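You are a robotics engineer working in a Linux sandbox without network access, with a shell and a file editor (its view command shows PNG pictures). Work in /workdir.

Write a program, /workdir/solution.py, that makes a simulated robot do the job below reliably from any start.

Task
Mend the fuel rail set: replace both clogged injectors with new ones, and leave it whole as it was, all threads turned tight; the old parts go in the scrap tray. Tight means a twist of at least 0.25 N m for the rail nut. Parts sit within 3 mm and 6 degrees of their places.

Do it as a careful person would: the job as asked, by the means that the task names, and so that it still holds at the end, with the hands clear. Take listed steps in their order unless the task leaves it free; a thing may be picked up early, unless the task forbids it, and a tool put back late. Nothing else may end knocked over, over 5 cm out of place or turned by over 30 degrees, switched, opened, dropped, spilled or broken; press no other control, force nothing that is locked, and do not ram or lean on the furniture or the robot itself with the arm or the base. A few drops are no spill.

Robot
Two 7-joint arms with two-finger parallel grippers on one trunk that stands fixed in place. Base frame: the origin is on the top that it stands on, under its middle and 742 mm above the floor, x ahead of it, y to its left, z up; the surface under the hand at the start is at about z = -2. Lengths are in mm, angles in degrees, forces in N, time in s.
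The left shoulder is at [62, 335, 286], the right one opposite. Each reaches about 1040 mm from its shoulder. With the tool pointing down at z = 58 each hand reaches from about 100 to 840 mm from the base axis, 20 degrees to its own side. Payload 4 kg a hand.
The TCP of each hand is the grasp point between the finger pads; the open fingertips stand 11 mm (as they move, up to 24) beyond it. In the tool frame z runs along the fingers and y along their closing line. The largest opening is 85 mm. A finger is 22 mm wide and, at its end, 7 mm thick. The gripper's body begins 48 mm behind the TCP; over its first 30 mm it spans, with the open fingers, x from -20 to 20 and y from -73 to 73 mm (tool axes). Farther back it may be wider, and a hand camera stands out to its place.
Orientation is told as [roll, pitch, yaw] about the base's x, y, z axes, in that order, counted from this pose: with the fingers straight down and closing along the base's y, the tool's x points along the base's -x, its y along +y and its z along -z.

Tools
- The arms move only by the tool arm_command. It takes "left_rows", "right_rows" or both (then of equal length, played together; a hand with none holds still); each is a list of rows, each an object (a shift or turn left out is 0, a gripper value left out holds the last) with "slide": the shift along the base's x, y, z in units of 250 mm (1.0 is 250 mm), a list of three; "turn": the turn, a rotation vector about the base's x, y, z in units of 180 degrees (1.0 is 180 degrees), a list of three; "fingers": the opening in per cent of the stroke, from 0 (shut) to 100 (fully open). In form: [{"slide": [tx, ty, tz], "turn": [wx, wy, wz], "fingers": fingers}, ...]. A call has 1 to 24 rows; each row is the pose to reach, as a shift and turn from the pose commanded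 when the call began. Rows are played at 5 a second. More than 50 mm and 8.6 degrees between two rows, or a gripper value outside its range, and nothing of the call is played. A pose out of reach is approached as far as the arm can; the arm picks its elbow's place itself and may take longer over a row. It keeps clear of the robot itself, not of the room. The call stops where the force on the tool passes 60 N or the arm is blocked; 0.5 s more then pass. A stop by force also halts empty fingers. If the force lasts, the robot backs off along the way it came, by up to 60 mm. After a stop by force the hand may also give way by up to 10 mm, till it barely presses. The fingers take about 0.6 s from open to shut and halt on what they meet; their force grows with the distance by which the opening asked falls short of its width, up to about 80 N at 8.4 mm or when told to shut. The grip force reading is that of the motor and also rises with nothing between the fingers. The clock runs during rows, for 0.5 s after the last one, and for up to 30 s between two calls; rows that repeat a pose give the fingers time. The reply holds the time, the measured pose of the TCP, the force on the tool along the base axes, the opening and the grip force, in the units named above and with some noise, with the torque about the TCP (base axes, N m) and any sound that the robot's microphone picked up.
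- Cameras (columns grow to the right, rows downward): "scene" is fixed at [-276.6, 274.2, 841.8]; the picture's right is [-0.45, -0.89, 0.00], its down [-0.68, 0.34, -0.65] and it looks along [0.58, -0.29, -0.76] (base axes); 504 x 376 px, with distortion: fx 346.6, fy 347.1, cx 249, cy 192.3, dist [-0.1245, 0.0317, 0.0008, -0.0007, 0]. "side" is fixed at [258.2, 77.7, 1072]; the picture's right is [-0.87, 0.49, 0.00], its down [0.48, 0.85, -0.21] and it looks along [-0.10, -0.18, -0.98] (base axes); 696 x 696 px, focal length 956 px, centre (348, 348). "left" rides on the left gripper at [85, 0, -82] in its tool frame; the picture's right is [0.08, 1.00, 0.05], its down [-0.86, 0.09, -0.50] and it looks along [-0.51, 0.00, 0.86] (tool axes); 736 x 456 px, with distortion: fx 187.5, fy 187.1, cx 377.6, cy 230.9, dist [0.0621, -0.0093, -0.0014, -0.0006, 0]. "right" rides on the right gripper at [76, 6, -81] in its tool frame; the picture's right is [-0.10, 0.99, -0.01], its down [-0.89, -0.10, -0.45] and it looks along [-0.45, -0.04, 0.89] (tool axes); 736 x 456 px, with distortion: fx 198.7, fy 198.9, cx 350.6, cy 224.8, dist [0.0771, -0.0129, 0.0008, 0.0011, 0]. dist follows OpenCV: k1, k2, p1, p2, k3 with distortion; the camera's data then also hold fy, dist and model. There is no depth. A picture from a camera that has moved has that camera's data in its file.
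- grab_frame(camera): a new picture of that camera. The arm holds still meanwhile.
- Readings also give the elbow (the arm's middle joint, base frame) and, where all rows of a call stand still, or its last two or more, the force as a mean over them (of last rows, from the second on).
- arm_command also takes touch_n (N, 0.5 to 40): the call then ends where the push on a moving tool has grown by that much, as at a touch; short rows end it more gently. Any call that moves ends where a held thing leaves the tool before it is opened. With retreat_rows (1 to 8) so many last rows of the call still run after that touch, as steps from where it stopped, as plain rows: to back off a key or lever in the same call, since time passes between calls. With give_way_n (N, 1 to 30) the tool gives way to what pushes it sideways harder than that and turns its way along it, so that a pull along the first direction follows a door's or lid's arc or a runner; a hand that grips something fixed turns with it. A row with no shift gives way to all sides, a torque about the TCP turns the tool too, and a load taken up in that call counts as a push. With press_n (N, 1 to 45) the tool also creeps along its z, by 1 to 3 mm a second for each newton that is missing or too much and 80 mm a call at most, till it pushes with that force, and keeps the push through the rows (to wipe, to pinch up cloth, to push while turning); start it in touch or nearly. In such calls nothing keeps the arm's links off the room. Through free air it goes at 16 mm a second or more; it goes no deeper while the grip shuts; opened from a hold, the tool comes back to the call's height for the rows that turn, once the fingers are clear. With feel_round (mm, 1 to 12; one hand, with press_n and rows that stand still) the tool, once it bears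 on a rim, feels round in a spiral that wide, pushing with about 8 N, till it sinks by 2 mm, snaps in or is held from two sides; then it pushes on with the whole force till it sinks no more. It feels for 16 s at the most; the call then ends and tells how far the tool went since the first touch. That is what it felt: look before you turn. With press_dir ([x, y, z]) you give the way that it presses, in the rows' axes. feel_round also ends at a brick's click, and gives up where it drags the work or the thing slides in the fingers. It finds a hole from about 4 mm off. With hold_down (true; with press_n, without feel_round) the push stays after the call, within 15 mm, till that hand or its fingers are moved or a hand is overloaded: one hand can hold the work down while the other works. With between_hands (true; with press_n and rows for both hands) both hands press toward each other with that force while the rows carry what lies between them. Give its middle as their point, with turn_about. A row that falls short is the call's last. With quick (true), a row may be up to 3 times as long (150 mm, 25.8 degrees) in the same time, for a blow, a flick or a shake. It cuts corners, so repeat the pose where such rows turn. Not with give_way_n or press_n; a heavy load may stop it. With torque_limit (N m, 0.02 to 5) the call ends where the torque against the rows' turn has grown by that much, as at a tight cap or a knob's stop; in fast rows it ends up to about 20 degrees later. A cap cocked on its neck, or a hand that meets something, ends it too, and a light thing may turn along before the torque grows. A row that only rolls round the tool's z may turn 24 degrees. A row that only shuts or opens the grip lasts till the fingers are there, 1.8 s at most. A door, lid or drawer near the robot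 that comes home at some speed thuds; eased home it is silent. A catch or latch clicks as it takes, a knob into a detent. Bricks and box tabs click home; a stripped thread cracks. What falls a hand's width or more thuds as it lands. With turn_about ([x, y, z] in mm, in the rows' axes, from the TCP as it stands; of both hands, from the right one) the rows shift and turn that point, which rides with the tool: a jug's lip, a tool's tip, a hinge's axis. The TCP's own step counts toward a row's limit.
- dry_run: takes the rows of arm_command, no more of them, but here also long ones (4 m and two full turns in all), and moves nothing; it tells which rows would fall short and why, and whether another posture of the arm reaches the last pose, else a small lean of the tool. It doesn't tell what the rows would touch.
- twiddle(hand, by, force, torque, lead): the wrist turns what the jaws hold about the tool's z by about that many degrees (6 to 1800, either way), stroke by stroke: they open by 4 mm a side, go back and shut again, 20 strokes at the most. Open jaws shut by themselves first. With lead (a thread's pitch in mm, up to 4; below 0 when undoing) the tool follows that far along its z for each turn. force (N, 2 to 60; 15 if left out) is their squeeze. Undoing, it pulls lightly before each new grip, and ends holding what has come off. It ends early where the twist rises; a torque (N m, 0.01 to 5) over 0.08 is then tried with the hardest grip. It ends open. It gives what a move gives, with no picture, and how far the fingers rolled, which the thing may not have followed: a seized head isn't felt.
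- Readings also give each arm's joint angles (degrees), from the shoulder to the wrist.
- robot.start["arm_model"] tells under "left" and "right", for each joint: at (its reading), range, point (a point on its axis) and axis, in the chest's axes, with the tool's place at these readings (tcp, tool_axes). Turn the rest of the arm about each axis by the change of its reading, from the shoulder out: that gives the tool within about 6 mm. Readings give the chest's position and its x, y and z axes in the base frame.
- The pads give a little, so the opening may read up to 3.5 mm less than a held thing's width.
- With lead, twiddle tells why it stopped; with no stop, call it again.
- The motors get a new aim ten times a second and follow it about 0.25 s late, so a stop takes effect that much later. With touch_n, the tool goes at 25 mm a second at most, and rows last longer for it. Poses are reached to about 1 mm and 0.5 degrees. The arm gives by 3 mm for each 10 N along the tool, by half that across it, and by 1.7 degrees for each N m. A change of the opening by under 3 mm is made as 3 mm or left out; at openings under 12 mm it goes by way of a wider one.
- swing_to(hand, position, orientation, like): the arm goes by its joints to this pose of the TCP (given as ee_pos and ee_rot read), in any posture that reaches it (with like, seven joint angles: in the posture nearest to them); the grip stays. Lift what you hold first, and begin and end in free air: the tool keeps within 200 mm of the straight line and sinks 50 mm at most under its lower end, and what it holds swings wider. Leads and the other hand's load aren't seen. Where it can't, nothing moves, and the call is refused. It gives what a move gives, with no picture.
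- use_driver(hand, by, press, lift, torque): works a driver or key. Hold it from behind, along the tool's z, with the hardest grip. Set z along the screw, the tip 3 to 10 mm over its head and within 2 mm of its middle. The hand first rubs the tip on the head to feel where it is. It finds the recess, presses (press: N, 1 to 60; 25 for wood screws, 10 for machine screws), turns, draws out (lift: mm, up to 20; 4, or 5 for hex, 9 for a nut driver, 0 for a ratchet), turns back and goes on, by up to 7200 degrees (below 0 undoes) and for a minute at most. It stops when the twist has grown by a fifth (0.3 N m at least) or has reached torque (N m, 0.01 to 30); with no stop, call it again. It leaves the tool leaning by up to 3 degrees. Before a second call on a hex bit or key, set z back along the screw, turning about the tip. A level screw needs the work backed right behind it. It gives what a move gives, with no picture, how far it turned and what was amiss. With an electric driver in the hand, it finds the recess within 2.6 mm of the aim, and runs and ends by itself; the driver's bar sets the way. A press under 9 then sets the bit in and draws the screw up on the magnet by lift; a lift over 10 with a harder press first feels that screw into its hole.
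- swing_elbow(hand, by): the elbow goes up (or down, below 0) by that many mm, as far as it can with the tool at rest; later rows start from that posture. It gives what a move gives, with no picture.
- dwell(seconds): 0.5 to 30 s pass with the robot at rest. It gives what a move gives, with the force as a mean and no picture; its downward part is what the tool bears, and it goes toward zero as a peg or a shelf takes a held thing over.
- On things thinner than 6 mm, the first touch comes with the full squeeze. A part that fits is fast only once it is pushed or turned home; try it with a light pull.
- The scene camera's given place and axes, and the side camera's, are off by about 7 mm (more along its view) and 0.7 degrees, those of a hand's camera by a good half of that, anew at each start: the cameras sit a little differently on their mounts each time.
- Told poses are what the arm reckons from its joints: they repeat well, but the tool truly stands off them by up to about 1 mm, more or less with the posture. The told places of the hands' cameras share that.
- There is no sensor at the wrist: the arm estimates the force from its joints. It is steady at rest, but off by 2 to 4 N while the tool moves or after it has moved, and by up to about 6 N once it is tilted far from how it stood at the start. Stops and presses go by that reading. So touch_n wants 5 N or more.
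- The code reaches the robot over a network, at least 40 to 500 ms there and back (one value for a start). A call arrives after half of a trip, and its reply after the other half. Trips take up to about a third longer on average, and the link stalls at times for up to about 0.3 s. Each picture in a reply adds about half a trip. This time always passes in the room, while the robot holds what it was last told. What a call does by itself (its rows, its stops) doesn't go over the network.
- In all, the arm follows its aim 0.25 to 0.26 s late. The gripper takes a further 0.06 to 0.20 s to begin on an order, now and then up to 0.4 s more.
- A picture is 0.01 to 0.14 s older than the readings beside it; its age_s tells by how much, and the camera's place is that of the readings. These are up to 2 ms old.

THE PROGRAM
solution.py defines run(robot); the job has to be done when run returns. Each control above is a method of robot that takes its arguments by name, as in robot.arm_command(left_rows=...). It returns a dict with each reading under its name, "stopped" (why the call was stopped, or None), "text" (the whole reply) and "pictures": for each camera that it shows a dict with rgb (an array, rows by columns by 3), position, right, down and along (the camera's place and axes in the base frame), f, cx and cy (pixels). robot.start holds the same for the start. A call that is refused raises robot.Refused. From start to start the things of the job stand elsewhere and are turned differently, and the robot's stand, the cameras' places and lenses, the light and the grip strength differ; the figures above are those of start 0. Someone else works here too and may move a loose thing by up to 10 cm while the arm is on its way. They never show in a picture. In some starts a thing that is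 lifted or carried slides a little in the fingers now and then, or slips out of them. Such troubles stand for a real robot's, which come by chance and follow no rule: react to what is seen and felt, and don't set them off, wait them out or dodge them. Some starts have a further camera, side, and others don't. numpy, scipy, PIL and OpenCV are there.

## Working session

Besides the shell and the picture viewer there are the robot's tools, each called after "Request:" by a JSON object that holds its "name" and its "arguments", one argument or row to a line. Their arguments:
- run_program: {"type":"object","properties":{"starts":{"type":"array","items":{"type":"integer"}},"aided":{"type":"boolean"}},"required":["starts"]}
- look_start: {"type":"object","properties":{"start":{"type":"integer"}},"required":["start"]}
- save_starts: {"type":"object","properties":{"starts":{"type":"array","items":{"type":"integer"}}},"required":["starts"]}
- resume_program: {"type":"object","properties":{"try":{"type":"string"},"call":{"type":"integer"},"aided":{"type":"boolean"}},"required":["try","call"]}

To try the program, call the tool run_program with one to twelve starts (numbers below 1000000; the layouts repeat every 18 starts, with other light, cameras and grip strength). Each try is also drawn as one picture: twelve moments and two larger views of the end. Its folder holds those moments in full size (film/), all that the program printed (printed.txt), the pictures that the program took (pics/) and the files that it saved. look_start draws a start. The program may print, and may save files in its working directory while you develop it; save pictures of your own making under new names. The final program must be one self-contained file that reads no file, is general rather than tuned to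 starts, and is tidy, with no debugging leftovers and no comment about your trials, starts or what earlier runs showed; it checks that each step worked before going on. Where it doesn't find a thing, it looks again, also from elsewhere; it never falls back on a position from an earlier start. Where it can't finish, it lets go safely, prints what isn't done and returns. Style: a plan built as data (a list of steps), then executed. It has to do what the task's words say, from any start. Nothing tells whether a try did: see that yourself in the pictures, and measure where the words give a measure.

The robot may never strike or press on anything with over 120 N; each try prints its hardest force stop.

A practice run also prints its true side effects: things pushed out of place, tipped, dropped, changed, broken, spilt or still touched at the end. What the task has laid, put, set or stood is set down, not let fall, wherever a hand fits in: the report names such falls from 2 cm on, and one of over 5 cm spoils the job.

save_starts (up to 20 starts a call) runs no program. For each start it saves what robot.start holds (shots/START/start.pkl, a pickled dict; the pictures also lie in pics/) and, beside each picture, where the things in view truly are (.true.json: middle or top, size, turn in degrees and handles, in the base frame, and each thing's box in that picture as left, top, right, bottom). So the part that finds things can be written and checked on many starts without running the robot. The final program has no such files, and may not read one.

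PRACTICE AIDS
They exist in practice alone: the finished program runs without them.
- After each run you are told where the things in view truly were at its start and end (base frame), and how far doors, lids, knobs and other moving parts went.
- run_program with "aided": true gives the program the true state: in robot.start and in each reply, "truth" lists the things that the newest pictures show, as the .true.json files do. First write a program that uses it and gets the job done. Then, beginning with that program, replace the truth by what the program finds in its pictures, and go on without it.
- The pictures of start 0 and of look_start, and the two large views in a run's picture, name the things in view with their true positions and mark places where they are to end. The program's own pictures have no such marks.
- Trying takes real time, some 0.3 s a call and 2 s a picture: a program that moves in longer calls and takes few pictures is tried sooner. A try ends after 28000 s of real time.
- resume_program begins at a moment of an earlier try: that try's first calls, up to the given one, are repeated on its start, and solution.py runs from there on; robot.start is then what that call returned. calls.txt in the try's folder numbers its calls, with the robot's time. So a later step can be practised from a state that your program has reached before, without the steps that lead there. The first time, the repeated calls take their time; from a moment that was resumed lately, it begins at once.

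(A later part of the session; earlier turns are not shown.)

```bash
cd /workdir/dev; cat src/e_hands.py
```

```text
# ---------------------------------------------------------------- the hands

FREE_ROOM = 25.0
TOUCH = 10.0
GIVE = 0.3


class Slip(Trouble):
    """A thing has slipped out of a hand."""

    def __init__(self, hand, thing):
        super().__init__(f"the {thing.name} slipped out of the {hand.name} hand")
        self.thing = thing


def true_camera_shift(view):
    """How far a hand camera truly is off its told place, found from where it sees the open fingers.

    The view is given in the tool frame, and so is the shift.
    """
    h, t = OPEN / 2, fingertip(OPEN)
    edges = [(np.multiply(a, (1, side, 1)), np.multiply(b, (1, side, 1)), side) for side in (-1, 1)
             for a, b in (((-11, h, t - 30), (-11, h, t - 4)), ((-6.5, h, t), (7.5, h, t)))]
    points = np.vstack([np.linspace(a, b, 10) for a, b, _ in edges])
    along = np.repeat([unit(b - a) * side for a, b, side in edges], 10, axis=0)
    normals = unit(view.project(points + along) - view.project(points))[:, ::-1] * (1, -1)
    across = np.arange(-14, 14.1, 0.7)
    shifts = box(across, across, np.arange(-14, 14.1, 2)) @ axes_from(view.camera.at, Y).T
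    pixels, light = view.project(points - shifts[:, None]), np.log(view.tint("light") + 20)
    contrast = np.clip(sample(light, pixels + normals) - sample(light, pixels - normals), -0.6, 0.6).mean(1)
    shift = shifts[contrast.argmax()]
    for _ in range(3):
        seen = find_edges(view, "dark", view.project(points - shift), normals, 2)[0]
        shift = least_squares(lambda d: ((view.project(points - d) - seen) * normals).sum(1), shift,
                              loss="soft_l1", f_scale=0.3).x
    return shift


class Hand:
    """One arm with its gripper and camera. `readings` is shared by both hands."""

    def __init__(self, robot, name, readings):
        self.robot, self.name, self.readings = robot, name, readings
        self.side = 1 if name == "left" else -1
        self.shoulder = SHOULDER * (1, self.side, 1)
        self.rest = from_above((370, 540 * self.side, 380), 60 * self.side)
        self.aim = self.pose
        self.mount = self.pose.inverse() @ camera_of(robot.start["pictures"][name])
        self.correction = upright(true_camera_shift(View(robot.start["pictures"][name], self.mount)) @ self.mount.axes)
        self.held, self.hold, self.held_gap, self.snapped = None, None, 0.0, False
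        self.grip = self.first_grip = self.grip_bias = None
        self.random = np.random.default_rng(0)

    def read(self, what):
        return np.array(self.readings[f"{self.name}_{what}"], float)

    @property
    def pose(self):
        return Pose(self.read("ee_pos"), Rotation.from_euler("xyz", self.read("ee_rot"), degrees=True).as_matrix() @ DOWN)

    @property
    def gap(self):
        return float(self.read("finger_gap"))

    @property
    def push(self):
        """The force with which the tool pushes down; below 0 it pulls."""
        return self.read("contact_force")[2]

    @property
    def load(self):
        """The parts of what is held, in the tool frame."""
        return self.held.parts(self.grip) if self.held else []

    def reach_to(self, point):
        return norm((point - self.shoulder)[:2])

    def heard(self, sound):
        return any(line.startswith("heard") and sound in line for line in self.readings["text"].splitlines())

    def arm_parts(self, tool=None):
        """The arm's links as they stand, or as they would with the tool at a pose."""
        elbow = elbow_for(self.side, tool) if tool else self.read("elbow")
        return [rod(self.shoulder, elbow, 62), rod(elbow, (tool or self.pose).backed(HAND_LENGTH).at, 55)]

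    def parts(self, tool=None):
        return self.arm_parts(tool) + (tool or self.pose).place(gripper_parts(self.gap) + WRIST_PARTS + self.load)

    def gauge(self, obstacles, gap=None):
        """A function that tells how much room the arm and its load would have with the tool at a pose."""
        points = hand_points(round(gap or self.gap))
        points = np.vstack([points, wireframe(self.load, 15)]) if self.held else points

        def room(tool):
            forearm = np.linspace(elbow_for(self.side, tool), tool.backed(HAND_LENGTH).at, 8)
            return obstacles.clearance(tool(points), obstacles.clearance(forearm, 105) - 50)

        return room

    def view(self, picture):
        view = View(picture, camera_of(picture) @ self.correction)
        view.tool = camera_of(picture) @ self.mount.inverse()
        return view.without(view.tool.place(gripper_parts(self.gap)))

    def look(self):
        return self.view(self.robot.grab_frame(camera=self.name)["pictures"][self.name])

    def take(self, thing, hold="top"):
        self.held, self.hold, self.held_gap = thing, hold, self.gap
        self.grip = self.first_grip = self.pose.inverse() @ thing.pose
        self.grip_bias = upright(ORIGIN)

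    def see_grip(self, view):
        return self.held.fit_in_hand([view.seen_from(self.pose)], self.first_grip)

    def know_grip(self, grip, view):
        """Takes a better measure of the grip, and notes by how much the hand's own view is off it."""
        self.grip = self.first_grip = grip
        self.grip_bias = self.see_grip(view).inverse() @ grip

    def check_grip(self):
        """Looks how the held thing sits in the fingers now."""
        self.grip = self.see_grip(self.look()) @ self.grip_bias

    def tool_for_load(self, pose):
        """The tool pose that brings the held thing to a pose."""
        return pose @ self.grip.inverse()

    def leave(self):
        """Notes that the held thing stays where it is now."""
        thing, self.held = self.held, None
        thing.pose = self.pose @ self.grip
        return thing

    def rows(self, poses):
        """The rows for poses, with turns that run on smoothly past half a revolution."""
        rows, last = [], ORIGIN
        for shift, vector in map(self.aim.way_to, poses):
            last = min(vector, vector - 360 * unit(vector), key=lambda v: norm(v - last))
            rows.append({"slide": (shift / 250).tolist(), "turn": (last / 180).tolist()})
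        return rows

    def note(self, reply, aim=None):
        """Takes in the reply to a call that moved this arm."""
        self.readings.update(reply)
        fell_short = "out of reach" in reply["text"]
        self.aim = self.pose if aim is None or reply["stopped"] or fell_short else aim
        self.snapped = self.heard("snap") or self.snapped and not self.heard("pop")
        if self.held and (self.gap < self.held_gap / 2 or "left the tool" in reply["text"]):
            raise Slip(self, self.leave())
        if fell_short:
            raise Trouble(f"the {self.name} arm cannot reach its place")

    def command(self, rows, **options):
        """Plays rows and tells whether they were stopped."""
        aim = self.aim.moved(np.multiply(rows[-1].get("slide", ORIGIN), 250))
        aim = aim.turned(np.multiply(rows[-1].get("turn", ORIGIN), 180))
        self.note(self.robot.arm_command(**{f"{self.name}_rows": rows}, **options), aim)
        return bool(self.readings["stopped"])

    def set_gap(self, gap):
        self.command([{"fingers": float(np.clip(gap / 85 * 100, 0, 100))}])

    def is_at(self, pose, slack):
        shift, vector = self.pose.way_to(pose)
        return norm(shift) < slack and norm(vector) < slack * 0.6

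    def follow(self, poses):
        """Goes through poses in free air and comes to rest at the last."""
        poses = [*poses, poses[-1]]
        for first in range(0, len(poses), 24):
            if self.command(self.rows(poses[first:first + 24])):
                raise Trouble(f"the {self.name} arm was stopped on its way")
        if not self.is_at(poses[-1], 2.0):
            self.command([{}, {}])
        if not self.is_at(poses[-1], 8.0):
            raise Trouble(f"the {self.name} arm did not get to its place")

    def line(self, goal, step, start=None):
        start = start or self.aim
        shift, vector = start.way_to(goal)
        count = int(max(norm(shift) / step, norm(vector) / 8)) + 1
        return [start.moved(shift * k / count).turned(vector * k / count) for k in range(1, count + 1)]

    def move(self, goal, step=30):
        self.follow(self.line(goal, step))

    def settle(self, goal):
        """Goes to a pose and corrects what the readings show to be left over."""
        for slack in (0.4, 0.8, 1.0):
            if self.is_at(goal, slack):
                break
            self.aim = self.pose
            self.move(goal)

    def shift(self, vector, step=30, **options):
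        """Shifts the aim, in touch with things or not, and tells whether that was stopped."""
        return self.command(self.rows(self.line(self.aim.moved(vector), step)), **options)

    def feel(self, vector, force=TOUCH):
        """Shifts slowly and tells whether that ended at a touch. A touch counts once it is felt twice."""
        end, way, first_touch = self.aim.at + vector, unit(vector), None
        while self.shift(vector, max(2.0, norm(vector) / 23), touch_n=force):
            vector = way * ((end - self.aim.at) @ way)
            if vector @ way < GIVE * force + 1 or first_touch is not None and norm(self.aim.at - first_touch) < 1:
                return True
            first_touch = self.aim.at
        return False

    def press(self, force):
        """Pushes down until a snap is heard or the force is reached, and eases off."""
        for _ in range(12):
            if self.snapped or self.push >= force or self.shift(-2 * Z):
                break
        self.shift(max(self.push, 0) * GIVE * Z)

    def is_held_down(self):
        """Tells by a light pull whether what the fingers grip is fast."""
        height = self.pose.at[2]
        self.shift(4 * Z)
        rise = self.pose.at[2] - height
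        self.shift(-4 * Z)
        return rise < 2.5

    def roll(self, angle, rise=0.0, step=23, **options):
        """Turns the upright tool about the vertical, and tells whether that was stopped."""
        count = int(abs(angle) / step) + 1
        axis = -self.aim.axes[:, 2]
        return self.command([{"turn": (axis * angle * k / count / 180).tolist(), "slide": [0, 0, rise * k / count / 250]}
                             for k in range(1, count + 1)], **options)

    def can_bend_to(self, pose):
        joints = joints_for(self.side, pose)
        return all(JOINTS_POSSIBLE[k, 0] <= joints[k] <= JOINTS_POSSIBLE[k, 1] for k in (3, 5))

    def raised(self, pose, height):
        """The pose lifted toward a height, as far as the joints allow."""
        while pose.at[2] < height and self.can_bend_to(pose.moved(20 * Z)):
            pose = pose.moved(20 * Z)
        return pose

    def drawn_clear(self, pose, room):
        """The pose drawn back until it has room round it, as far as the joints allow."""
        best, most = pose, room(pose)
        for backed in map(pose.backed, range(15, 160, 15)):
            if most >= FREE_ROOM or not self.can_bend_to(backed):
                break
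            best, most = max((best, most), (backed, room(backed)), key=lambda pair: pair[1])
        return best

    def arc(self, first, last):
        """The tool poses by which the joints go straight from one posture to another."""
        fine = [tool_for(self.side, joints) for joints in np.linspace(first, last, int(abs(last - first).max() / 3) + 2)]
        steps = [max(norm(shift) / 40, norm(vector) / 7) for shift, vector in map(Pose.way_to, fine, fine[1:])]
        shares = np.interp(np.linspace(0, sum(steps), int(sum(steps) + 1.99)), np.cumsum([0] + steps), np.linspace(0, 1, len(fine)))
        return [tool_for(self.side, first + (last - first) * share) for share in shares[1:]]

    def search(self, first, last, is_free):
        """A free route between postures, from trees of short moves grown at both ends; None if they do not meet."""
        def nearest(tree, joints):
            return min(tree, key=lambda path: norm((path[-1] - joints) * JOINT_LEVERS))

        trees = [[first]], [[last]]
        for count in range(1200):
            target = self.random.uniform(*JOINTS_POSSIBLE.T)
            path = nearest(trees[count % 2], target)
            path = path + [path[-1] + (target - path[-1]) * min(1, self.random.uniform(4, 25) / norm((target - path[-1]) * JOINT_LEVERS))]
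            if is_free(self.arc(*path[-2:])):
                trees[count % 2].append(path)
                rest = nearest(trees[1 - count % 2], path[-1])
                if is_free(self.arc(path[-1], rest[-1])):
                    path, route = (rest + path[::-1] if count % 2 else path + rest[::-1]), []
                    while len(path) > 1:
                        far = next(k for k in range(len(path) - 1, 0, -1) if k == 1 or is_free(self.arc(path[0], path[k])))
                        route, path = route + self.arc(path[0], path[far]), path[far:]
                    return route
        return None

    def routes(self, start, goal, room):
        """Free routes between two poses: first those that rise, cross and sink, the lowest first; then searched ones."""
        def is_free(route):
            return all(-120 < pose.at[0] < 720 and abs(pose.at[1]) < 660 and room(pose) >= needed
                       for pose in route[1::2] + route[::2])

        needed = min(FREE_ROOM, room(start), room(goal)) - 3
        for height in (0, 120, 180, 240, 320, 420):
            up, down = self.raised(start, height), self.raised(goal, height)
            crossing = self.arc(joints_for(self.side, up), joints_for(self.side, down))
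            route = self.line(up, 40, start) + crossing + self.line(goal, 30, down)
            if is_free(route):
                yield route
        for needed in (needed, needed, min(needed, 12)):
            route = self.search(joints_for(self.side, start), joints_for(self.side, goal), is_free)
            if route:
                yield route

    def can_follow(self, poses):
        some = poses[::-(len(poses) // 24 + 1)][::-1]
        try:
            return "every row is in reach" in self.robot.dry_run(**{f"{self.name}_rows": self.rows(some)})["text"]
        except self.robot.Refused:
            return False

    def raise_elbow(self):
        """Brings the elbow back up, where routes expect it, if it has wandered off."""
        if norm(self.read("elbow") - elbow_for(self.side, self.pose)) > 130:
            self.note(self.robot.swing_elbow(hand=self.name, by=400))

    def is_wound_up(self):
        joints = self.read("joint angles")
        return abs(joints[0]) > 160 or abs(joints - joints_for(self.side, self.pose)).max() > 120

    def unwind(self):
        """From rest, goes by the joints to the posture that routes expect there."""
        angles = Rotation.from_matrix(self.rest.axes @ DOWN).as_euler("xyz", degrees=True)
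        self.note(self.robot.swing_to(hand=self.name, position=self.rest.at.tolist(), orientation=angles.tolist(),
                                      like=joints_for(self.side, self.rest).tolist()))

    def travel(self, goal, obstacles, gap=None):
        """Goes to a pose, clear of the obstacles, and arrives with this opening."""
        if self.gauge(obstacles, gap)(goal) < -3:
            raise Trouble(f"there is no room for the {self.name} hand at its place")
        way_out = self.drawn_clear(self.aim, self.gauge(obstacles))
        if way_out is not self.aim:
            self.move(way_out)
        if gap and gap < self.gap - 2:
            self.set_gap(gap)
        self.raise_elbow()
        room, self.aim = self.gauge(obstacles), self.pose
        way_in = self.drawn_clear(goal, room)
        for route in self.routes(way_out, way_in, room):
            route += self.line(goal, 25, way_in)
            if self.can_follow(route):
                self.follow(route)
                self.raise_elbow()
                if gap and gap > self.gap + 2:
                    self.set_gap(gap)
                return
        raise Trouble(f"the {self.name} arm finds no way to its place")
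```

```bash
cd /workdir/dev; cat src/f_finding.py src/g_bench.py
```

```text
# ---------------------------------------------------------------- finding things

WORK_AREA = (-80, 680), (-620, 620)


def injector_outlines(pose, scale):
    body, ends = pose.place(INJECTOR_BODY, scale), pose.place(INJECTOR_ENDS, scale)
    return [("green", body, ends + pose.place(INJECTOR_SOCKET, scale)), ("any", ends, body),
            ("line", pose.place(INJECTOR_RINGS, scale), body + ends)]


def about_middle(pose, scale, change):
    """An injector's pose, nudged about the middle of its body."""
    middle = upright(BODY_MIDDLE * scale * Z)
    return pose @ middle.nudged(change) @ middle.inverse()


def injector_overlap(views, pose, scale):
    return overlap(views, *injector_outlines(pose, scale)[0])


def fit_injector(views, pose, scale):
    """Refines a new injector's pose; also tells how well it then matches, from 0 to 1."""
    x, shares = align(views, lambda x: injector_outlines(about_middle(pose, scale, x), scale), (4, 4, 4, 5, 5, 20))
    pose = about_middle(pose, scale, x)
    return pose, 0.6 * injector_overlap(views, pose, scale) + shares @ (0.2, 0.1, 0.1)


def injector_pose(views, middle, scale):
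    """As fit_injector, for one whose green body is about here, whichever way it lies or stands."""
    def best_fits(guesses, count):
        different = []
        for guess in sorted(guesses, key=lambda pose: -injector_overlap(views, pose, scale)):
            if len(different) < count and all(norm(guess.way_to(other)[1]) > 35 for other in different):
                different.append(guess)
        return [fit_injector(views, guess, scale) for guess in different]

    rests = [turn(Y * 90) @ turn(Z * roll) for roll in (10, 170, 270)] + [np.eye(3)]
    fits = best_fits([Pose(middle - axes @ (0, -2, BODY_MIDDLE) * scale, axes)
                      for axes in (turn(Z * yaw) @ rest for yaw in range(0, 360, 15) for rest in rests)], 4)
    likeliest = max(fits, key=lambda fit: fit[1])[0]
    for end_for_end in (0, 180):
        pose = about_middle(likeliest, scale, (0, 0, 0, 0, end_for_end, 0))
        fits += best_fits([pose @ upright(ORIGIN, roll) for roll in range(0, 360, 15)], 2)
    return max(fits, key=lambda fit: fit[1])


def green_middle(views, near, reach):
    """The middle of the green patch nearest to a point, from the views that show it; None if none does."""
    weights, target, found = 0.02 * np.outer(Z, Z), 0.02 * near[2] * Z, False
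    for view in views:
        chart = Chart.around(near, reach + 30, 1.5)
        middles = [patch.mean(0) for patch in chart.patches(chart.votes([view], lambda v: v.mask("green")) > 0.5, 150, 2000)]
        middles = [middle for middle in middles if norm(middle - near) < reach]
        if middles:
            middle = min(middles, key=lambda middle: norm(middle - near))
            across = np.eye(3) - np.outer(*[unit(middle - view.camera.at)] * 2)
            weights, target, found = weights + across, target + across @ middle, True
    return np.linalg.solve(weights, target) if found else None


def green_places(views, table):
    """Places on the table where the views agree that something green lies or stands, the likeliest first."""
    places = []
    for height in (10, 38):
        chart = Chart(*WORK_AREA, table + height, 2.5)
        votes = chart.votes(views, lambda view: view.mask("green"))
        places += [(len(patch) * level, patch.mean(0)) for level in (0.3, 0.6) for patch in chart.patches(votes > level, 100, 2500)]
    chosen = []
    for _, place in sorted(places, key=lambda place: -place[0]):
        if all(norm((place - other)[:2]) > 28 for other in chosen):
            chosen.append(place)
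    return chosen


def find_injectors(views, table, scale):
    """The poses of the loose new injectors, the likeliest first."""
    poses = []
    for place in green_places(views, table)[:5]:
        patch = place + box((-8, 0, 8), (-8, 0, 8), (0,))
        showing = [view for view in views if sample(view.mask("green"), view.project(patch)).mean() > 0.15]
        middle = green_middle(showing, place, 30)
        if middle is not None and all(norm(middle - pose(BODY_MIDDLE * scale * Z)) > 18 for pose in poses):
            pose, quality = injector_pose(showing, middle, scale)
            poses += [pose] * bool(quality > 0.3)
    return poses


def nut_outlines(pose, scale):
    return [("any", [pose(NUT_RIM * scale)], []), ("dark", [pose(NUT_HOLE * scale)], [])]


def nut_places(views, near, reach, scale):
    """Upright poses round a point at which the views show a nut's rim and hole, the likeliest first."""
    chart = Chart.around(near, reach, 1.0)
    a = np.arange(16) * np.pi / 8
    outward = np.column_stack([np.cos(a), np.sin(a)])
    score, count = 0.0, 0.5
    for view in views:
        pixels = view.project(chart.points + NUT_RIM[0, 2] * scale * Z)
        light, seen = np.log(sample(view.tint("light"), pixels) + 10), sample(view.clear, pixels)

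        def ring(image, radius):
            return np.array([np.roll(image, -step, (0, 1)) for step in np.round(outward * radius * scale).astype(int)])

        face = ring(light, 8)
        rim = np.minimum(abs(ring(light, 10) - ring(light, 14)), 0.5).mean(0)
        hole = np.minimum(np.median(face, axis=0) - ring(light, 2.5).mean(0), 0.6)
        whole = ring(seen, 14).min(0) > 0.99
        score, count = score + whole * (rim + hole - 2 * face.std(0)), count + whole
    score = np.float32(score / count)
    peaks = (score == cv2.dilate(score, np.ones((15, 15)))) & (score > 0.1)
    return [upright(place) for place in chart.points[peaks][np.argsort(-score[peaks])]]


def fit_nut(views, pose, scale):
    """Refines the place of an upright nut; also tells how well it then matches, from 0 to 1."""
    x, shares = align(views, lambda x: nut_outlines(pose.moved(x), scale), (2, 2, 2), (4, 3, 2.5, 2.5))
    return pose.moved(x), shares.mean()


def rail_outlines(pose, scale, covers=()):
    return [("blue", pose.place([RAIL_TUBE, *RAIL_EARS, *RAIL_CUPS], scale), [pose(RAIL_VALVE * scale), *covers])]


def rough_rail(views, height):
    """The middle and direction of the long blue patch at this height, and its length; None without one."""
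    chart = Chart(*WORK_AREA, height, 2.5)
    blue = cv2.dilate(np.uint8(chart.votes(views, lambda view: view.mask("blue")) > 0.55), np.ones((7, 7)))
    for pose, (length, width) in map(rectangle, chart.patches(blue, 4000)):
        if 250 < length < 420 and width < 80:
            return pose, length
    return None


def find_set(views):
    """The manifold's frame and the scale of the set, from the mounted rail; None if it isn't seen."""
    rough = rough_rail(views, RAIL_HEIGHT + 20)
    if rough is None:
        return None
    pose = rough[0] if rough[0].axes[0, 1] > 0 else rough[0].turned(Z * 180)

    def rail(x):
        return pose.nudged((*x[:3], 0, 0, x[3])) @ upright(-22 * x[4] * Z)

    def shape(x):
        nuts = [rail(x)(np.array([stud, 0, 32]) * x[4]) for stud in STUDS]
        return rail_outlines(rail(x), x[4], [nut + NUT * x[4] for nut in nuts]) + [
            outline for nut in nuts for outline in nut_outlines(upright(nut), x[4])]

    fits = []
    for start in ((0, 0, 0, 0, scale) for scale in (0.92, 0.97, 1.02, 1.07)):
        x, shares = align(views, lambda x: shape(x + start), (8, 5, 8, 2, 0.04))
        fits.append((shares[0] + shares[1:].mean(), x + start))
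    x = max(fits, key=lambda fit: fit[0])[1]
    return rail(x) @ upright(-RAIL_HEIGHT * x[4] * Z), x[4]


def find_tray(views, table):
    """The scrap tray's pose and its half sides and height; None if it isn't seen."""
    chart = Chart(*WORK_AREA, table + 15, 2.5)
    for patch in chart.patches(chart.votes(views, lambda view: view.mask("red")) > 0.55, 6000, 40000):
        pose, size = rectangle(patch)
        if size[0] < 1.5 * size[1]:
            start = np.array([0, 0, 0, size[0] / 2 - 2, size[1] / 2 - 2, 35])

            def tray(x):
                return pose.nudged((x[0], x[1], -15, 0, 0, x[2]))

            def shape(x):
                return [("red", [tray(x)(box((-x[3], x[3]), (-x[4], x[4]), (0, x[5])))], [])]

            x = start + align(views, lambda x: shape(x + start), (8, 8, 5, 8, 8, 3), (8, 6, 4, 3, 3))[0]
            return tray(x), x[3:]
    return None


def find_holder(views, frame, scale):
    """The pose of the spares holder, a black plate with two pale sockets beside the manifold; None if it isn't seen."""
    places = frame(box(np.r_[-360:-190:3, 190:360:3], np.arange(-90, 90, 3), (0,)))
    plate = np.vstack([box((-19, 19), np.linspace(-54, 54, 6), (4,)), box((-8, 8), (-54, 54), (4,))])
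    sockets = np.vstack([lathe((21, 10.5), sides=6) + (0, y, 0) for y in (-32, 32)])
    around = np.vstack([box((-29, 29), np.linspace(-54, 54, 4), (0,)), box((-12, 12), (-64, 64), (0,))])
    contrasts = contrast(views, places, np.vstack([sockets, around]) * scale @ frame.axes.T, plate * scale @ frame.axes.T)
    if contrasts.max() < 0.35:
        return None

    def holder(x):
        return Pose(places[contrasts.argmax()] + (*x, 0), frame.axes)

    def shape(x):
        plate, *sockets = holder(x).place(HOLDER, scale)
        return [("dark", [plate], sockets), ("light", sockets, [])]

    return holder(align(views, shape, (3, 3), (3, 2.5, 2))[0])


def find_leaflet(views, frame):
    """The space that the leaflet takes up behind the manifold, from print that two views both show.

    If too little of it is matched, that is all the space in which it may stand.
    """
    sheet = frame @ Pose(180 * Y, turn(X * (90 - LEAFLET_LEAN)))
    grid = sheet(Chart((-450, 450), (0, 340), 0, 1.0).points)
    sift, features, points = cv2.SIFT_create(contrastThreshold=0.02), [], []
    for view in views:
        pixels = view.project(grid)
        clear = cv2.erode(np.uint8(sample(view.clear, pixels) > 0.99), np.ones((9, 9)))
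        spots, descriptors = sift.detectAndCompute(np.uint8(sample(view.tint("light"), pixels).clip(0, 255)), clear)
        if len(spots) > 2:
            rays = unit([grid[round(spot.pt[1]), round(spot.pt[0])] - view.camera.at for spot in spots])
            features.append((view.camera.at, rays, descriptors))
    for (eye, rays, descriptors), (other_eye, other_rays, others) in itertools.combinations(features, 2):
        for best, second in cv2.BFMatcher().knnMatch(descriptors, others, k=2):
            a, b = rays[best.queryIdx], other_rays[best.trainIdx]
            if best.distance < 0.8 * second.distance and angle_between(a, b) > 8:
                along, other_along, miss = np.linalg.solve(np.column_stack([a, -b, unit(np.cross(a, b))]), other_eye - eye)
                if abs(miss) < 6 and min(along, other_along) > 0:
                    points.append(eye + along * a)
    points = np.array([point for point in points if 15 < frame.local(point)[2] < 320]).reshape(-1, 3)
    best = np.zeros((0, 3))
    for yaw, foot in itertools.product(range(-24, 25), range(100, 320, 3)):
        stand = frame @ upright(foot * Y, yaw)
        local = stand.local(points)
        on_sheet = local[abs(local[:, 1] - local[:, 2] * np.tan(np.radians(LEAFLET_LEAN))) < 6]
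        if len(on_sheet) > len(best):
            best, pose = on_sheet, stand
    if len(best) < 25:
        return (frame @ upright(125 * Y))(LEAFLET * (400, 1, 1))
    left, right = np.percentile(best[:, 0], (0.5, 99.5))
    half = max((right - left) / 2 + 35, LEAFLET_WIDTH - (right - left) / 2)
    return (pose @ upright((left + right) / 2 * X))(LEAFLET * (half, 1, 1))


def plain_table(views, chart):
    """Which points of a chart the views show as bare table: even, and of the colour that most of it has."""
    def plain(view):
        logs = np.log(cv2.GaussianBlur(view.rgb, (0, 0), 1.5) + 10)
        hues = logs - logs.mean(2, keepdims=True)
        pixels = view.project(chart.points[view.shows(chart.points)]).astype(int)
        usual = np.median(hues[pixels[:, 1], pixels[:, 0]], axis=0) if len(pixels) else ORIGIN
        even = cv2.morphologyEx(logs.mean(2), cv2.MORPH_GRADIENT, np.ones((5, 5))) < 0.15
        return (even & (norm(hues - usual) < 0.08)) & view.clear

    return chart.votes(views, plain) > 0.6
# ---------------------------------------------------------------- the loose things

@dataclass(eq=False)
class Grasp:
    """A way to take a thing. `hold` names the place where it is gripped."""
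    tool: Pose
    width: float
    hold: str = "top"
    cost: float = 0.0


@dataclass(eq=False)
class Thing:
    """A loose part with its pose as last seen or left. `home` is where `taker` took it off the set."""
    pose: Pose
    scale: float
    mounted: bool = True
    home: Pose = None
    taker: Hand = None

    def parts(self, pose=None):
        return (pose or self.pose).place(self.shape, self.scale)

    def middle(self, pose=None):
        return (pose or self.pose)(self.middle_height * self.scale * Z)

    def top_grasp(self, facing, pose=None):
        """The grasp along the thing's own z, with the camera toward this heading in the thing's frame."""
        width = self.top_width * self.scale
        return Grasp((pose or self.pose) @ from_above((self.tip_height * self.scale + fingertip(width)) * Z, facing), width)

    def homes(self):
        """The poses in which it may go back on the set."""
        return [self.home]

    def fit_in_hand(self, views, grip):
        """Refines the thing's pose in a hand from views that are given in the tool frame."""
        pivot = upright((fingertip(self.top_width) - 4) * Z)

        def slid(x):
            return pivot.nudged((x[0], 0, x[1], 0, x[2], 0)) @ pivot.inverse() @ grip @ upright(ORIGIN, x[3])

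        count = None if len(views) > 1 else self.sure_outlines
        return slid(align(views, lambda x: self.outlines(slid(x).moved(x[4] * Y))[:count], (*self.slides, 0.3))[0])


class Nut(Thing):
    name, shape, sure_outlines = "nut", [NUT], 2
    middle_height, tip_height, top_width, slides = 7.5, 2.5, 24.6, (2, 0.05, 0.05, 1e-3)

    def homes(self):
        return [upright(self.home.at, yaw) for yaw in range(0, 360, 20)]

    def outlines(self, pose):
        return nut_outlines(pose, self.scale)

    def refit(self, views):
        pose, quality = fit_nut(views, self.pose, self.scale)
        return pose if quality > 0.55 else None

    def find(self, views, reach):
        fits = [fit_nut(views, pose, self.scale) for pose in nut_places(views, self.pose.at, reach + 20, self.scale)[:4]]
        return min((pose for pose, quality in fits if quality > 0.55), key=lambda pose: norm(pose.at - self.pose.at), default=None)

    def grasps(self, table):
        return [self.top_grasp(facing) for facing in range(0, 360, 20)]


class Rail(Thing):
    name, shape, sure_outlines = "rail", RAIL, 1
    middle_height, tip_height, top_width, slides = 22.0, 15.0, 22.0, (2, 2, 2, 1e-3)

    def outlines(self, pose):
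        return rail_outlines(pose, self.scale)

    def refit(self, views, pose=None):
        pose = pose or self.pose
        x, shares = align(views, lambda x: self.outlines(pose.nudged((*x[:3], 0, 0, x[3]))), (3, 3, 2, 2))
        return pose.nudged((*x[:3], 0, 0, x[3])) if shares[0] > 0.5 else None

    def find(self, views, reach):
        return self.refit(views)

    def grasps(self, table):
        return [self.top_grasp(facing) for facing in (0, 180)]


class Injector(Thing):
    name, shape, sure_outlines = "injector", INJECTOR, 1
    middle_height, tip_height, top_width, slides = BODY_MIDDLE, 55.0, 12.8, (2, 2, 5, 10)

    def outlines(self, pose):
        return injector_outlines(pose, self.scale)

    def refit(self, views):
        pose, quality = fit_injector(views, self.pose, self.scale)
        return pose if quality > 0.55 and injector_overlap(views[-1:], pose, self.scale) > 0.4 else None

    def find(self, views, reach):
        middle = green_middle(views, self.middle(), reach)
        if middle is None:
            return None
        pose, quality = injector_pose(views, middle, self.scale)
        return pose if quality > 0.55 else None

    def grasps(self, table):
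        """By the inlet if it stands. Else across the nozzle end or, where that is cramped, elsewhere."""
        axis = self.pose.axes[:, 2]
        if axis[2] > 0.7:
            return [self.top_grasp(facing) for facing in range(0, 360, 15)]
        across, grasps = unit(np.cross(axis, Z)), []
        for (hold, height, width, closing, cost), pitch, lean, facing in itertools.product(
                [("nozzle", 12, 17.8, across, 0), ("nozzle", 17.5, 19.8, across, 0.7),
                 ("inlet", 62, 12.8, across, 0.5), ("ends", 32, 63.5, axis, 0.5)],
                (0, -13, 13, -26, 26, -39, 39), (0, -9, 9), (-1, 1)):
            along = np.cross(Z, closing)
            axes = turn(along * lean) @ turn(closing * pitch) @ axes_from(-Z, along * facing)
            width *= self.scale
            spot = self.pose((height + 0.12 * pitch * (hold != "ends")) * self.scale * Z)
            tool = Pose(spot, axes).backed(fingertip(width) - 8)
            lowest = tool(box((-11, 11), (-width / 2 - 13, width / 2 + 13), (fingertip(width),)))[:, 2].min()
            grasps.append(Grasp(tool.backed(max(0, table + 1.5 - lowest) / -axes[2, 2]), width, hold,
                                cost + (pitch / 30) ** 2 + (lean / 8) ** 2))
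        return grasps


# ---------------------------------------------------------------- the bench

class Bench:
    """What is known about the table and the things on it."""

    def __init__(self, views):
        found = find_set(views)
        if found is None:
            raise Trouble("the fuel rail is not in view")
        self.frame, self.scale = found
        self.rail = Rail(self.spot(0, RAIL_HEIGHT), self.scale)
        self.nuts = [Nut(self.spot(x, NUT_HEIGHT), self.scale) for x in STUDS]
        self.studs = [nut.pose.at for nut in self.nuts]
        self.seated = [Injector(self.spot(x, SEAT_HEIGHT), self.scale) for x in SEATS]
        self.leaflet = find_leaflet(views, self.frame)
        views = [view.without([self.leaflet] + self.rail.parts()) for view in views]
        self.clogged_seats = self.find_clogged(views)
        views = [view.without(part for injector in self.seated for part in injector.parts()) for view in views]
        self.tray, self.tray_size = find_tray(views, self.table) or (None, None)
        self.spares = [Injector(pose, self.scale, False) for pose in find_injectors(views, self.table, self.scale)[:2]]
        if self.tray is None or len(self.spares) < 2:
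            raise Trouble("the scrap tray or a new injector is not in view")
        views = [view.without(self.frame.place(MANIFOLD, self.scale)) for view in views]
        self.holder = find_holder(views, self.frame, self.scale)
        self.chart = Chart((60, 700), (-480, 480), self.table, 5)
        self.bare = plain_table(views, self.chart) & (abs(self.frame.local(self.chart.points)[..., :2]) < (520, 380)).all(2)
        self.things = [self.rail, *self.nuts, *self.seated, *self.spares]

    def find_clogged(self, views):
        """The two seats whose injectors are not green."""
        greens = np.array([injector_overlap(views, injector.pose, self.scale) for injector in self.seated])
        order = np.argsort(greens)
        if greens[order[2]] < 0.15 + greens[order[1]]:
            raise Trouble("the clogged injectors cannot be told from the good ones")
        return sorted(order[:2])

    @property
    def table(self):
        return self.frame.at[2]

    def spot(self, x, height):
        return self.frame @ upright(np.array([x, 0, height]) * self.scale)

    def fit_to_studs(self):
        """Takes the manifold's frame from where the studs were seen to come through the rail's ears."""
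        first, second = self.studs
        self.scale = norm(second - first) / (STUDS[1] - STUDS[0])
        self.frame = upright((first + second) / 2 - NUT_HEIGHT * self.scale * Z, heading(second - first))
        self.rail.pose = self.spot(0, RAIL_HEIGHT)
        for injector, x in zip(self.seated, SEATS):
            injector.pose = self.spot(x, SEAT_HEIGHT)
        for thing in self.things:
            thing.scale = self.scale

    def tray_parts(self):
        a, b, height = self.tray_size
        walls = [wall * (sign, sign, 1) for sign in (-1, 1)
                 for wall in (box((a - 6, a), (-b, b), (0, height)), box((-a, a), (b - 6, b), (0, height)))]
        return self.tray.place(walls)

    def parts(self, leave_out):
        """All that stands on the table."""
        return (self.frame.place(MANIFOLD, self.scale) + [self.leaflet] + self.tray_parts()
                + (self.holder.place(HOLDER, self.scale) if self.holder else [])
                + [part for thing in self.things if thing not in leave_out for part in thing.parts()])

    def free_room(self, leave_out):
        """A function that tells how far points are from anything that is not bare table."""
        def cells(points):
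            return ((points - self.chart.points[0, 0]) / self.chart.step)[..., 1::-1]

        free = np.pad(np.uint8(self.bare)[1:-1, 1:-1], 1)
        for part in self.parts(leave_out) + STAND_PARTS:
            paint(free, cells(part), 0)
        room = cv2.distanceTransform(free, cv2.DIST_L2, 5) * self.chart.step
        return lambda points: float(sample(room, cells(points)).min())
```

```bash
cd /workdir/dev; cat src/h_worker.py
```

```text
# ---------------------------------------------------------------- looking, taking and putting down

SURVEY = [((280, 130, 380), 75), ((260, 130, 380), -165), ((280, 480, 380), 90)]
WIDER_SURVEY = [((200, 60, 300), 170), ((420, 330, 400), 0), ((150, 560, 300), -10), ((330, 0, 420), 0)]
UNSEEN_SPACE = [box((130, 900), (-450, 450), (-10, 160)), box((380, 900), (-450, 450), (-10, 310))]
PLAY = 12.0
MAY_BE_MOVED = 120.0
DETOUR = 4.0
GIVING_HAND = Solid(gripper_parts(20 + PLAY) + WRIST_PARTS)


def cheapest(options, room_of, least, ample=15.0):
    """The choice with the lowest cost among pairs (cost, choice), where a lack of room adds to the cost."""
    lowest, best = np.inf, None
    for cost, choice in sorted(options, key=lambda option: option[0]):
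        if cost >= lowest:
            break
        room = room_of(choice)
        cost += 4 * max(0.0, (ample - room) / (ample - least)) ** 2
        if room >= least and cost < lowest:
            lowest, best = cost, choice
    if best is None:
        raise Trouble("there is no pose with room enough")
    return best


def taking_facings(injector, taker, grip):
    """The costs of the facings with which a hand can take an injector out of the other one's grip, and bring it home."""
    return {facing: strain(taker.side, injector.top_grasp(facing, injector.home).tool) + (wrap(facing + 90) / 60) ** 2
            for facing in range(0, 360, 15)
            if GIVING_HAND.clearance(injector.top_grasp(facing, grip).tool(hand_points(OPEN / 2)), 12) >= 12}


class Worker:
    """Both hands at the bench."""

    def __init__(self, robot):
        readings = dict(robot.start)
        self.hands = [Hand(robot, name, readings) for name in ("left", "right")]
        self.views = [self.past_robot(hand, hand.view(robot.start["pictures"][hand.name])) for hand in self.hands]
        self.bench, self.tried = None, []

    def other(self, hand):
        return self.hands[hand is self.hands[0]]

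    def holder_of(self, thing):
        return next((hand for hand in self.hands if hand.held is thing), None)

    def surroundings(self, *leave_out):
        held = [hand.held for hand in self.hands]
        return STAND_PARTS + (self.bench.parts([*held, *leave_out]) if self.bench else UNSEEN_SPACE)

    def travel(self, hand, goal, gap=None):
        table = box((-300, 1200), (-1200, 1200), (-99, self.bench.table if self.bench else 0))
        obstacles = Solid(self.surroundings() + self.other(hand).parts() + [table])
        hand.travel(goal, obstacles, gap)
        if hand.is_wound_up():
            hand.travel(hand.rest, obstacles)
            hand.unwind()
            hand.travel(goal, obstacles)

    def send_to_rest(self, hand):
        if not hand.is_at(hand.rest, 10):
            self.travel(hand, hand.rest)

    def go(self, hand, goal, gap=None):
        """Brings a hand to a pose, with the other one out of the way."""
        self.send_to_rest(self.other(hand))
        self.travel(hand, goal, gap)

    def choose(self, options, leave_out=(), least=2.0, ample=15.0):
        """The best of options (cost, hand, tool poses, opening, ...) without its cost. Those tried before count as worse."""
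        solids = {hand: Solid(self.surroundings(*leave_out) + self.other(hand).parts(self.other(hand).rest))
                  for hand in self.hands}
        gauge = functools.cache(lambda hand, gap: hand.gauge(solids[hand], gap))

        def cost_of(cost, hand, poses):
            tried = sum(user is hand and norm(pose.at - poses[0].at) < 10 and abs(pose.axes - poses[0].axes).max() < 0.2
                        for user, pose in self.tried)
            return cost + max(strain(hand.side, pose) for pose in poses) + tried

        def room_of(choice):
            hand, poses, gap = choice[:3]
            points = hand_points(round(gap))
            over_table = min((pose(points)[:, 2] + 20 * (points[:, 2] > -20)).min() for pose in poses) - self.bench.table - 10
            return min(*map(gauge(hand, gap), poses), np.inf if over_table > 0 else -np.inf)

        choice = cheapest([(cost_of(*option[:3]), option[1:]) for option in options], room_of, least, ample)
        self.tried.append((choice[0], choice[1][0]))
        return choice

    def past_robot(self, hand, view):
        return view.without(STAND_PARTS + hand.arm_parts() + self.other(hand).parts())

    def look(self, hand, thing=None):
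        """A view without the robot and, if a thing is looked at, without the others of its kind."""
        others = [other for other in self.bench.things if type(other) is type(thing) and other is not thing] if thing else []
        return self.past_robot(hand, hand.look()).without(part for other in others for part in other.parts())

    def survey(self, spots):
        views = []
        for hand, (place, facing) in itertools.product(self.hands, spots):
            self.go(hand, from_above(np.multiply(place, (1, hand.side, 1)), facing * hand.side), OPEN)
            views.append(self.look(hand))
        return views

    def close_views(self, thing, hands):
        """Two views of a thing's place from different sides."""
        middle, views = thing.middle(), []
        blockers = Solid(self.surroundings(thing))
        poses = [(distance / 100 + norm(tilt) / 25, from_above(middle, facing).turned(tilt).backed(distance))
                 for facing in range(0, 360, 30) for distance in (75, 120, 170, 230)
                 for tilt in [ORIGIN] + [25 * turn(Z * way) @ X for way in range(0, 360, 90)]]
        for _ in range(2):
            options = []
            for hand, (cost, pose) in itertools.product(hands, poses):
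                eye = pose(hand.mount.at)
                if all(angle_between(eye - middle, view.camera.at - middle) > 28 for view in views):
                    cost += 3 * (blockers.clearance(np.linspace(middle + 12 * Z, eye, 30)) < 2)
                    cost += hand.reach_to(middle) / 600 + norm(hand.aim.way_to(pose)[1]) / 500
                    options.append((cost, hand, [pose], OPEN))
            hand, (pose,), _ = self.choose(options, least=10, ample=45)
            self.go(hand, pose, OPEN)
            views.append(self.look(hand, thing))
            hands = [hand]
        return views

    def locate(self, thing):
        """Finds a thing anew round its last known place, and returns the views that show it."""
        for _ in range(3):
            views, before = self.close_views(thing, self.hands), thing.middle()
            pose = thing.find(views, MAY_BE_MOVED)
            if pose is None:
                raise Trouble(f"the {thing.name} is not where it was")
            thing.pose = pose
            if norm(thing.middle() - before) < 35:
                break
        return views

    def close_on(self, hand, thing, tool, width):
        """Goes the last way to a tool pose and shuts the fingers on a thing."""
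        hand.settle(tool.backed(20))
        if hand.feel(tool.at - hand.aim.at):
            if norm(hand.pose.at - tool.at) > 4:
                raise Trouble(f"the fingers met something on their way to the {thing.name}")
            hand.settle(hand.pose.backed(1.5))
        hand.set_gap(0)
        if not -3.5 < hand.gap - width < 8:
            raise Trouble(f"the fingers did not shut on the {thing.name}")

    def pick_up(self, thing, cost_of=lambda hand, hold, grip: 0.0):
        """Takes a loose thing by the best grasp, with cost_of added, and returns the hand."""
        views = self.locate(thing)

        def choose(keep=None):
            options = []
            for hand, grasp in itertools.product(self.hands, thing.grasps(self.bench.table)):
                poses = [grasp.tool.backed(distance) for distance in (0, 20, 40)]
                cost = grasp.cost + cost_of(hand, grasp.hold, grasp.tool.inverse() @ thing.pose)
                options.append((cost - (hand is keep and hand.is_at(poses[-1], 10)), hand, poses, grasp.width + PLAY, grasp))
            return self.choose(options, [thing], least=-1, ample=8)

        hand, poses, gap, grasp = choose()
        self.go(hand, poses[-1], gap)
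        pose = thing.refit(views + [self.look(hand, thing)])
        if pose is None:
            raise Trouble(f"the {thing.name} is no longer where it was")
        thing.pose = pose
        self.tried.pop()
        hand, poses, gap, grasp = choose(hand)
        if not hand.is_at(poses[-1], 10) or abs(hand.gap - gap) > 3:
            self.go(hand, poses[-1], gap)
        self.close_on(hand, thing, grasp.tool, grasp.width)
        hand.take(thing, grasp.hold)
        hand.move(hand.aim.moved(30 * Z), 8)
        return hand

    def fetch(self, thing):
        """Gets a thing into a hand that holds it by its top and can bring it home, and returns that hand."""
        def cost_of(hand, hold, grip):
            if hold == "top":
                costs = [strain(hand.side, home @ grip.inverse()) + (thing.taker is self.other(hand)) for home in thing.homes()]
            else:
                costs = taking_facings(thing, self.other(hand), grip).values() if hold == "nozzle" else []
            return min([DETOUR, *costs])

        for _ in range(4):
            hand = self.holder_of(thing) or self.pick_up(thing, cost_of)
            if cost_of(hand, hand.hold, hand.grip) >= DETOUR:
                self.park(hand, self.hands)
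            elif hand.hold == "nozzle":
                return self.hand_over(hand, self.other(hand))
            else:
                return hand
        raise Trouble(f"no hand can bring the {thing.name} to its place")

    def let_go(self, hand):
        """Opens the fingers and draws back."""
        if hand.held:
            hand.leave()
        hand.set_gap(min(hand.gap + PLAY, OPEN))
        hand.move(hand.aim.backed(35), 12)

    def park(self, hand, reachers):
        """Sets the held thing down on free table, where these hands can reach it."""
        thing, options = hand.held, []
        lying = Pose(ORIGIN, thing.pose.axes)
        lying = lying.moved(-thing.middle(lying) * (1, 1, 0) - np.vstack(thing.parts(lying))[:, 2].min() * Z)
        footprint, room_at = wireframe([np.vstack(thing.parts(lying))], 30), self.bench.free_room([thing])
        for place in box(range(120, 640, 25), range(-450, 451, 25), (self.bench.table,)):
            if room_at(place[None]) > 35 and all(250 < user.reach_to(place) < 660 for user in reachers):
                for yaw in range(0, 360, 15 if thing is self.bench.rail else 45):
                    room, tool = room_at(upright(place, yaw)(footprint)), hand.tool_for_load(upright(place, yaw) @ lying)
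                    if room > 15:
                        cost = norm(place - hand.aim.at) / 600 + abs(wrap(yaw)) / 400 + max(0, 3 - room / 20) ** 2
                        options.append((cost, hand, [tool], hand.gap + PLAY))
        tool = self.choose(options, least=10, ample=40)[1][0]
        self.go(hand, tool.moved(18 * Z))
        hand.check_grip()  # DEV
        if not hand.feel(-30 * Z) or hand.pose.at[2] > tool.at[2] + 10:
            raise Trouble(f"the {thing.name} did not come down on the table")
        self.let_go(hand)

    def lower_home(self, hand, above, slack, offsets, force=TOUCH):
        """Brings the held thing home and lowers it to within slack of its height; where it lands higher, tries beside."""
        thing, options = hand.held, []
        for home in thing.homes():
            tool = hand.tool_for_load(home).moved((above + 10) * Z)
            options.append((abs(joints_for(hand.side, tool)[6]) / 200, hand, [tool], hand.gap + PLAY, home))
        _, (hover,), _, home = self.choose(options, least=-3, ample=3)
        self.go(hand, hover)
        for dx, dy, yaw in offsets:
            hand.check_grip()
            tool = hand.tool_for_load(home)
            hand.settle(tool.nudged((dx, dy, 0, 0, 0, yaw)).moved(above * Z))
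            hand.feel(-(above + 8) * Z, force)
            if hand.pose.at[2] < tool.at[2] + slack:
                return
            hand.shift((tool.at[2] + above - hand.pose.at[2]) * Z)
        raise Trouble(f"the {thing.name} does not go into its place")

    def meeting_poses(self, giver, taker):
        """Where one hand holds out its injector, where the other takes it by the inlet, and with which facing."""
        injector, options = giver.held, []
        facings = taking_facings(injector, taker, giver.grip)
        facings = {facing: cost for facing, cost in facings.items() if cost < min(facings.values()) + 1}
        for place, toward, rise, roll in itertools.product(((280, 0, 290), (330, 0, 380), (230, 0, 330), (400, 0, 450)),
                                                           (70, 90, 110, 130), (15, 35, 55, 75), range(0, 360, 20)):
            axis = turn(Z * toward * taker.side) @ turn(Y * -rise) @ X
            pose = Pose(np.array(place, float), axes_from(axis, Z) @ turn(Z * roll))
            giving = giver.tool_for_load(pose)
            cost = strain(giver.side, giving)
            if cost < 2:
                for facing, extra in facings.items():
                    taking = injector.top_grasp(facing, pose).tool
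                    options.append((cost + extra + strain(taker.side, taking), (giving, taking, facing)))
        room = {hand: hand.gauge(Solid(self.surroundings()), OPEN / 2) for hand in self.hands}
        return cheapest(options, lambda choice: min(room[giver](choice[0]), room[taker](choice[1])), 25, 50)

    def hand_over(self, giver, taker):
        """Passes an injector that is held by its nozzle end to a hand that takes it by the inlet."""
        injector = giver.held
        giving, taking, facing = self.meeting_poses(giver, taker)
        self.go(giver, giving)
        self.travel(taker, taking.backed(30), injector.top_width + 2 * PLAY)
        injector.pose = giver.pose @ giver.grip
        pose = injector.refit([self.look_between(hand) for hand in (taker, giver)])
        if pose is None:
            raise Trouble("the injector is not seen in the hand")
        injector.pose = pose
        giver.take(injector, giver.hold)
        grasp = injector.top_grasp(facing)
        self.close_on(taker, injector, grasp.tool, grasp.width)
        taker.take(injector)
        self.let_go(giver)
        views = [self.look_between(hand) for hand in (taker, giver)]
        expected = injector.top_grasp(facing, upright(ORIGIN)).tool.inverse()
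        taker.know_grip(injector.fit_in_hand([view.seen_from(taker.pose) for view in views], expected), views[0])
        return taker

    def look_between(self, hand):
        other = self.other(hand)
        return hand.look().without(other.pose.place(gripper_parts(other.gap)))

    def recover(self, trouble):
        """Draws the hands back from whatever they were at, and notes where a thing that slipped will have landed."""
        if isinstance(trouble, Slip):
            thing = trouble.thing
            thing.pose = thing.pose.moved((self.bench.table - np.vstack(thing.parts())[:, 2].min()) * Z)
        for hand in sorted(self.hands, key=lambda hand: bool(hand.held)):
            if not hand.is_at(hand.rest, 10):
                if not hand.held:
                    hand.set_gap(min(hand.gap + PLAY / 2, OPEN))
                hand.shift(25 * (Z if hand.held else -hand.aim.axes[:, 2]), 6)
                hand.aim = hand.pose
```

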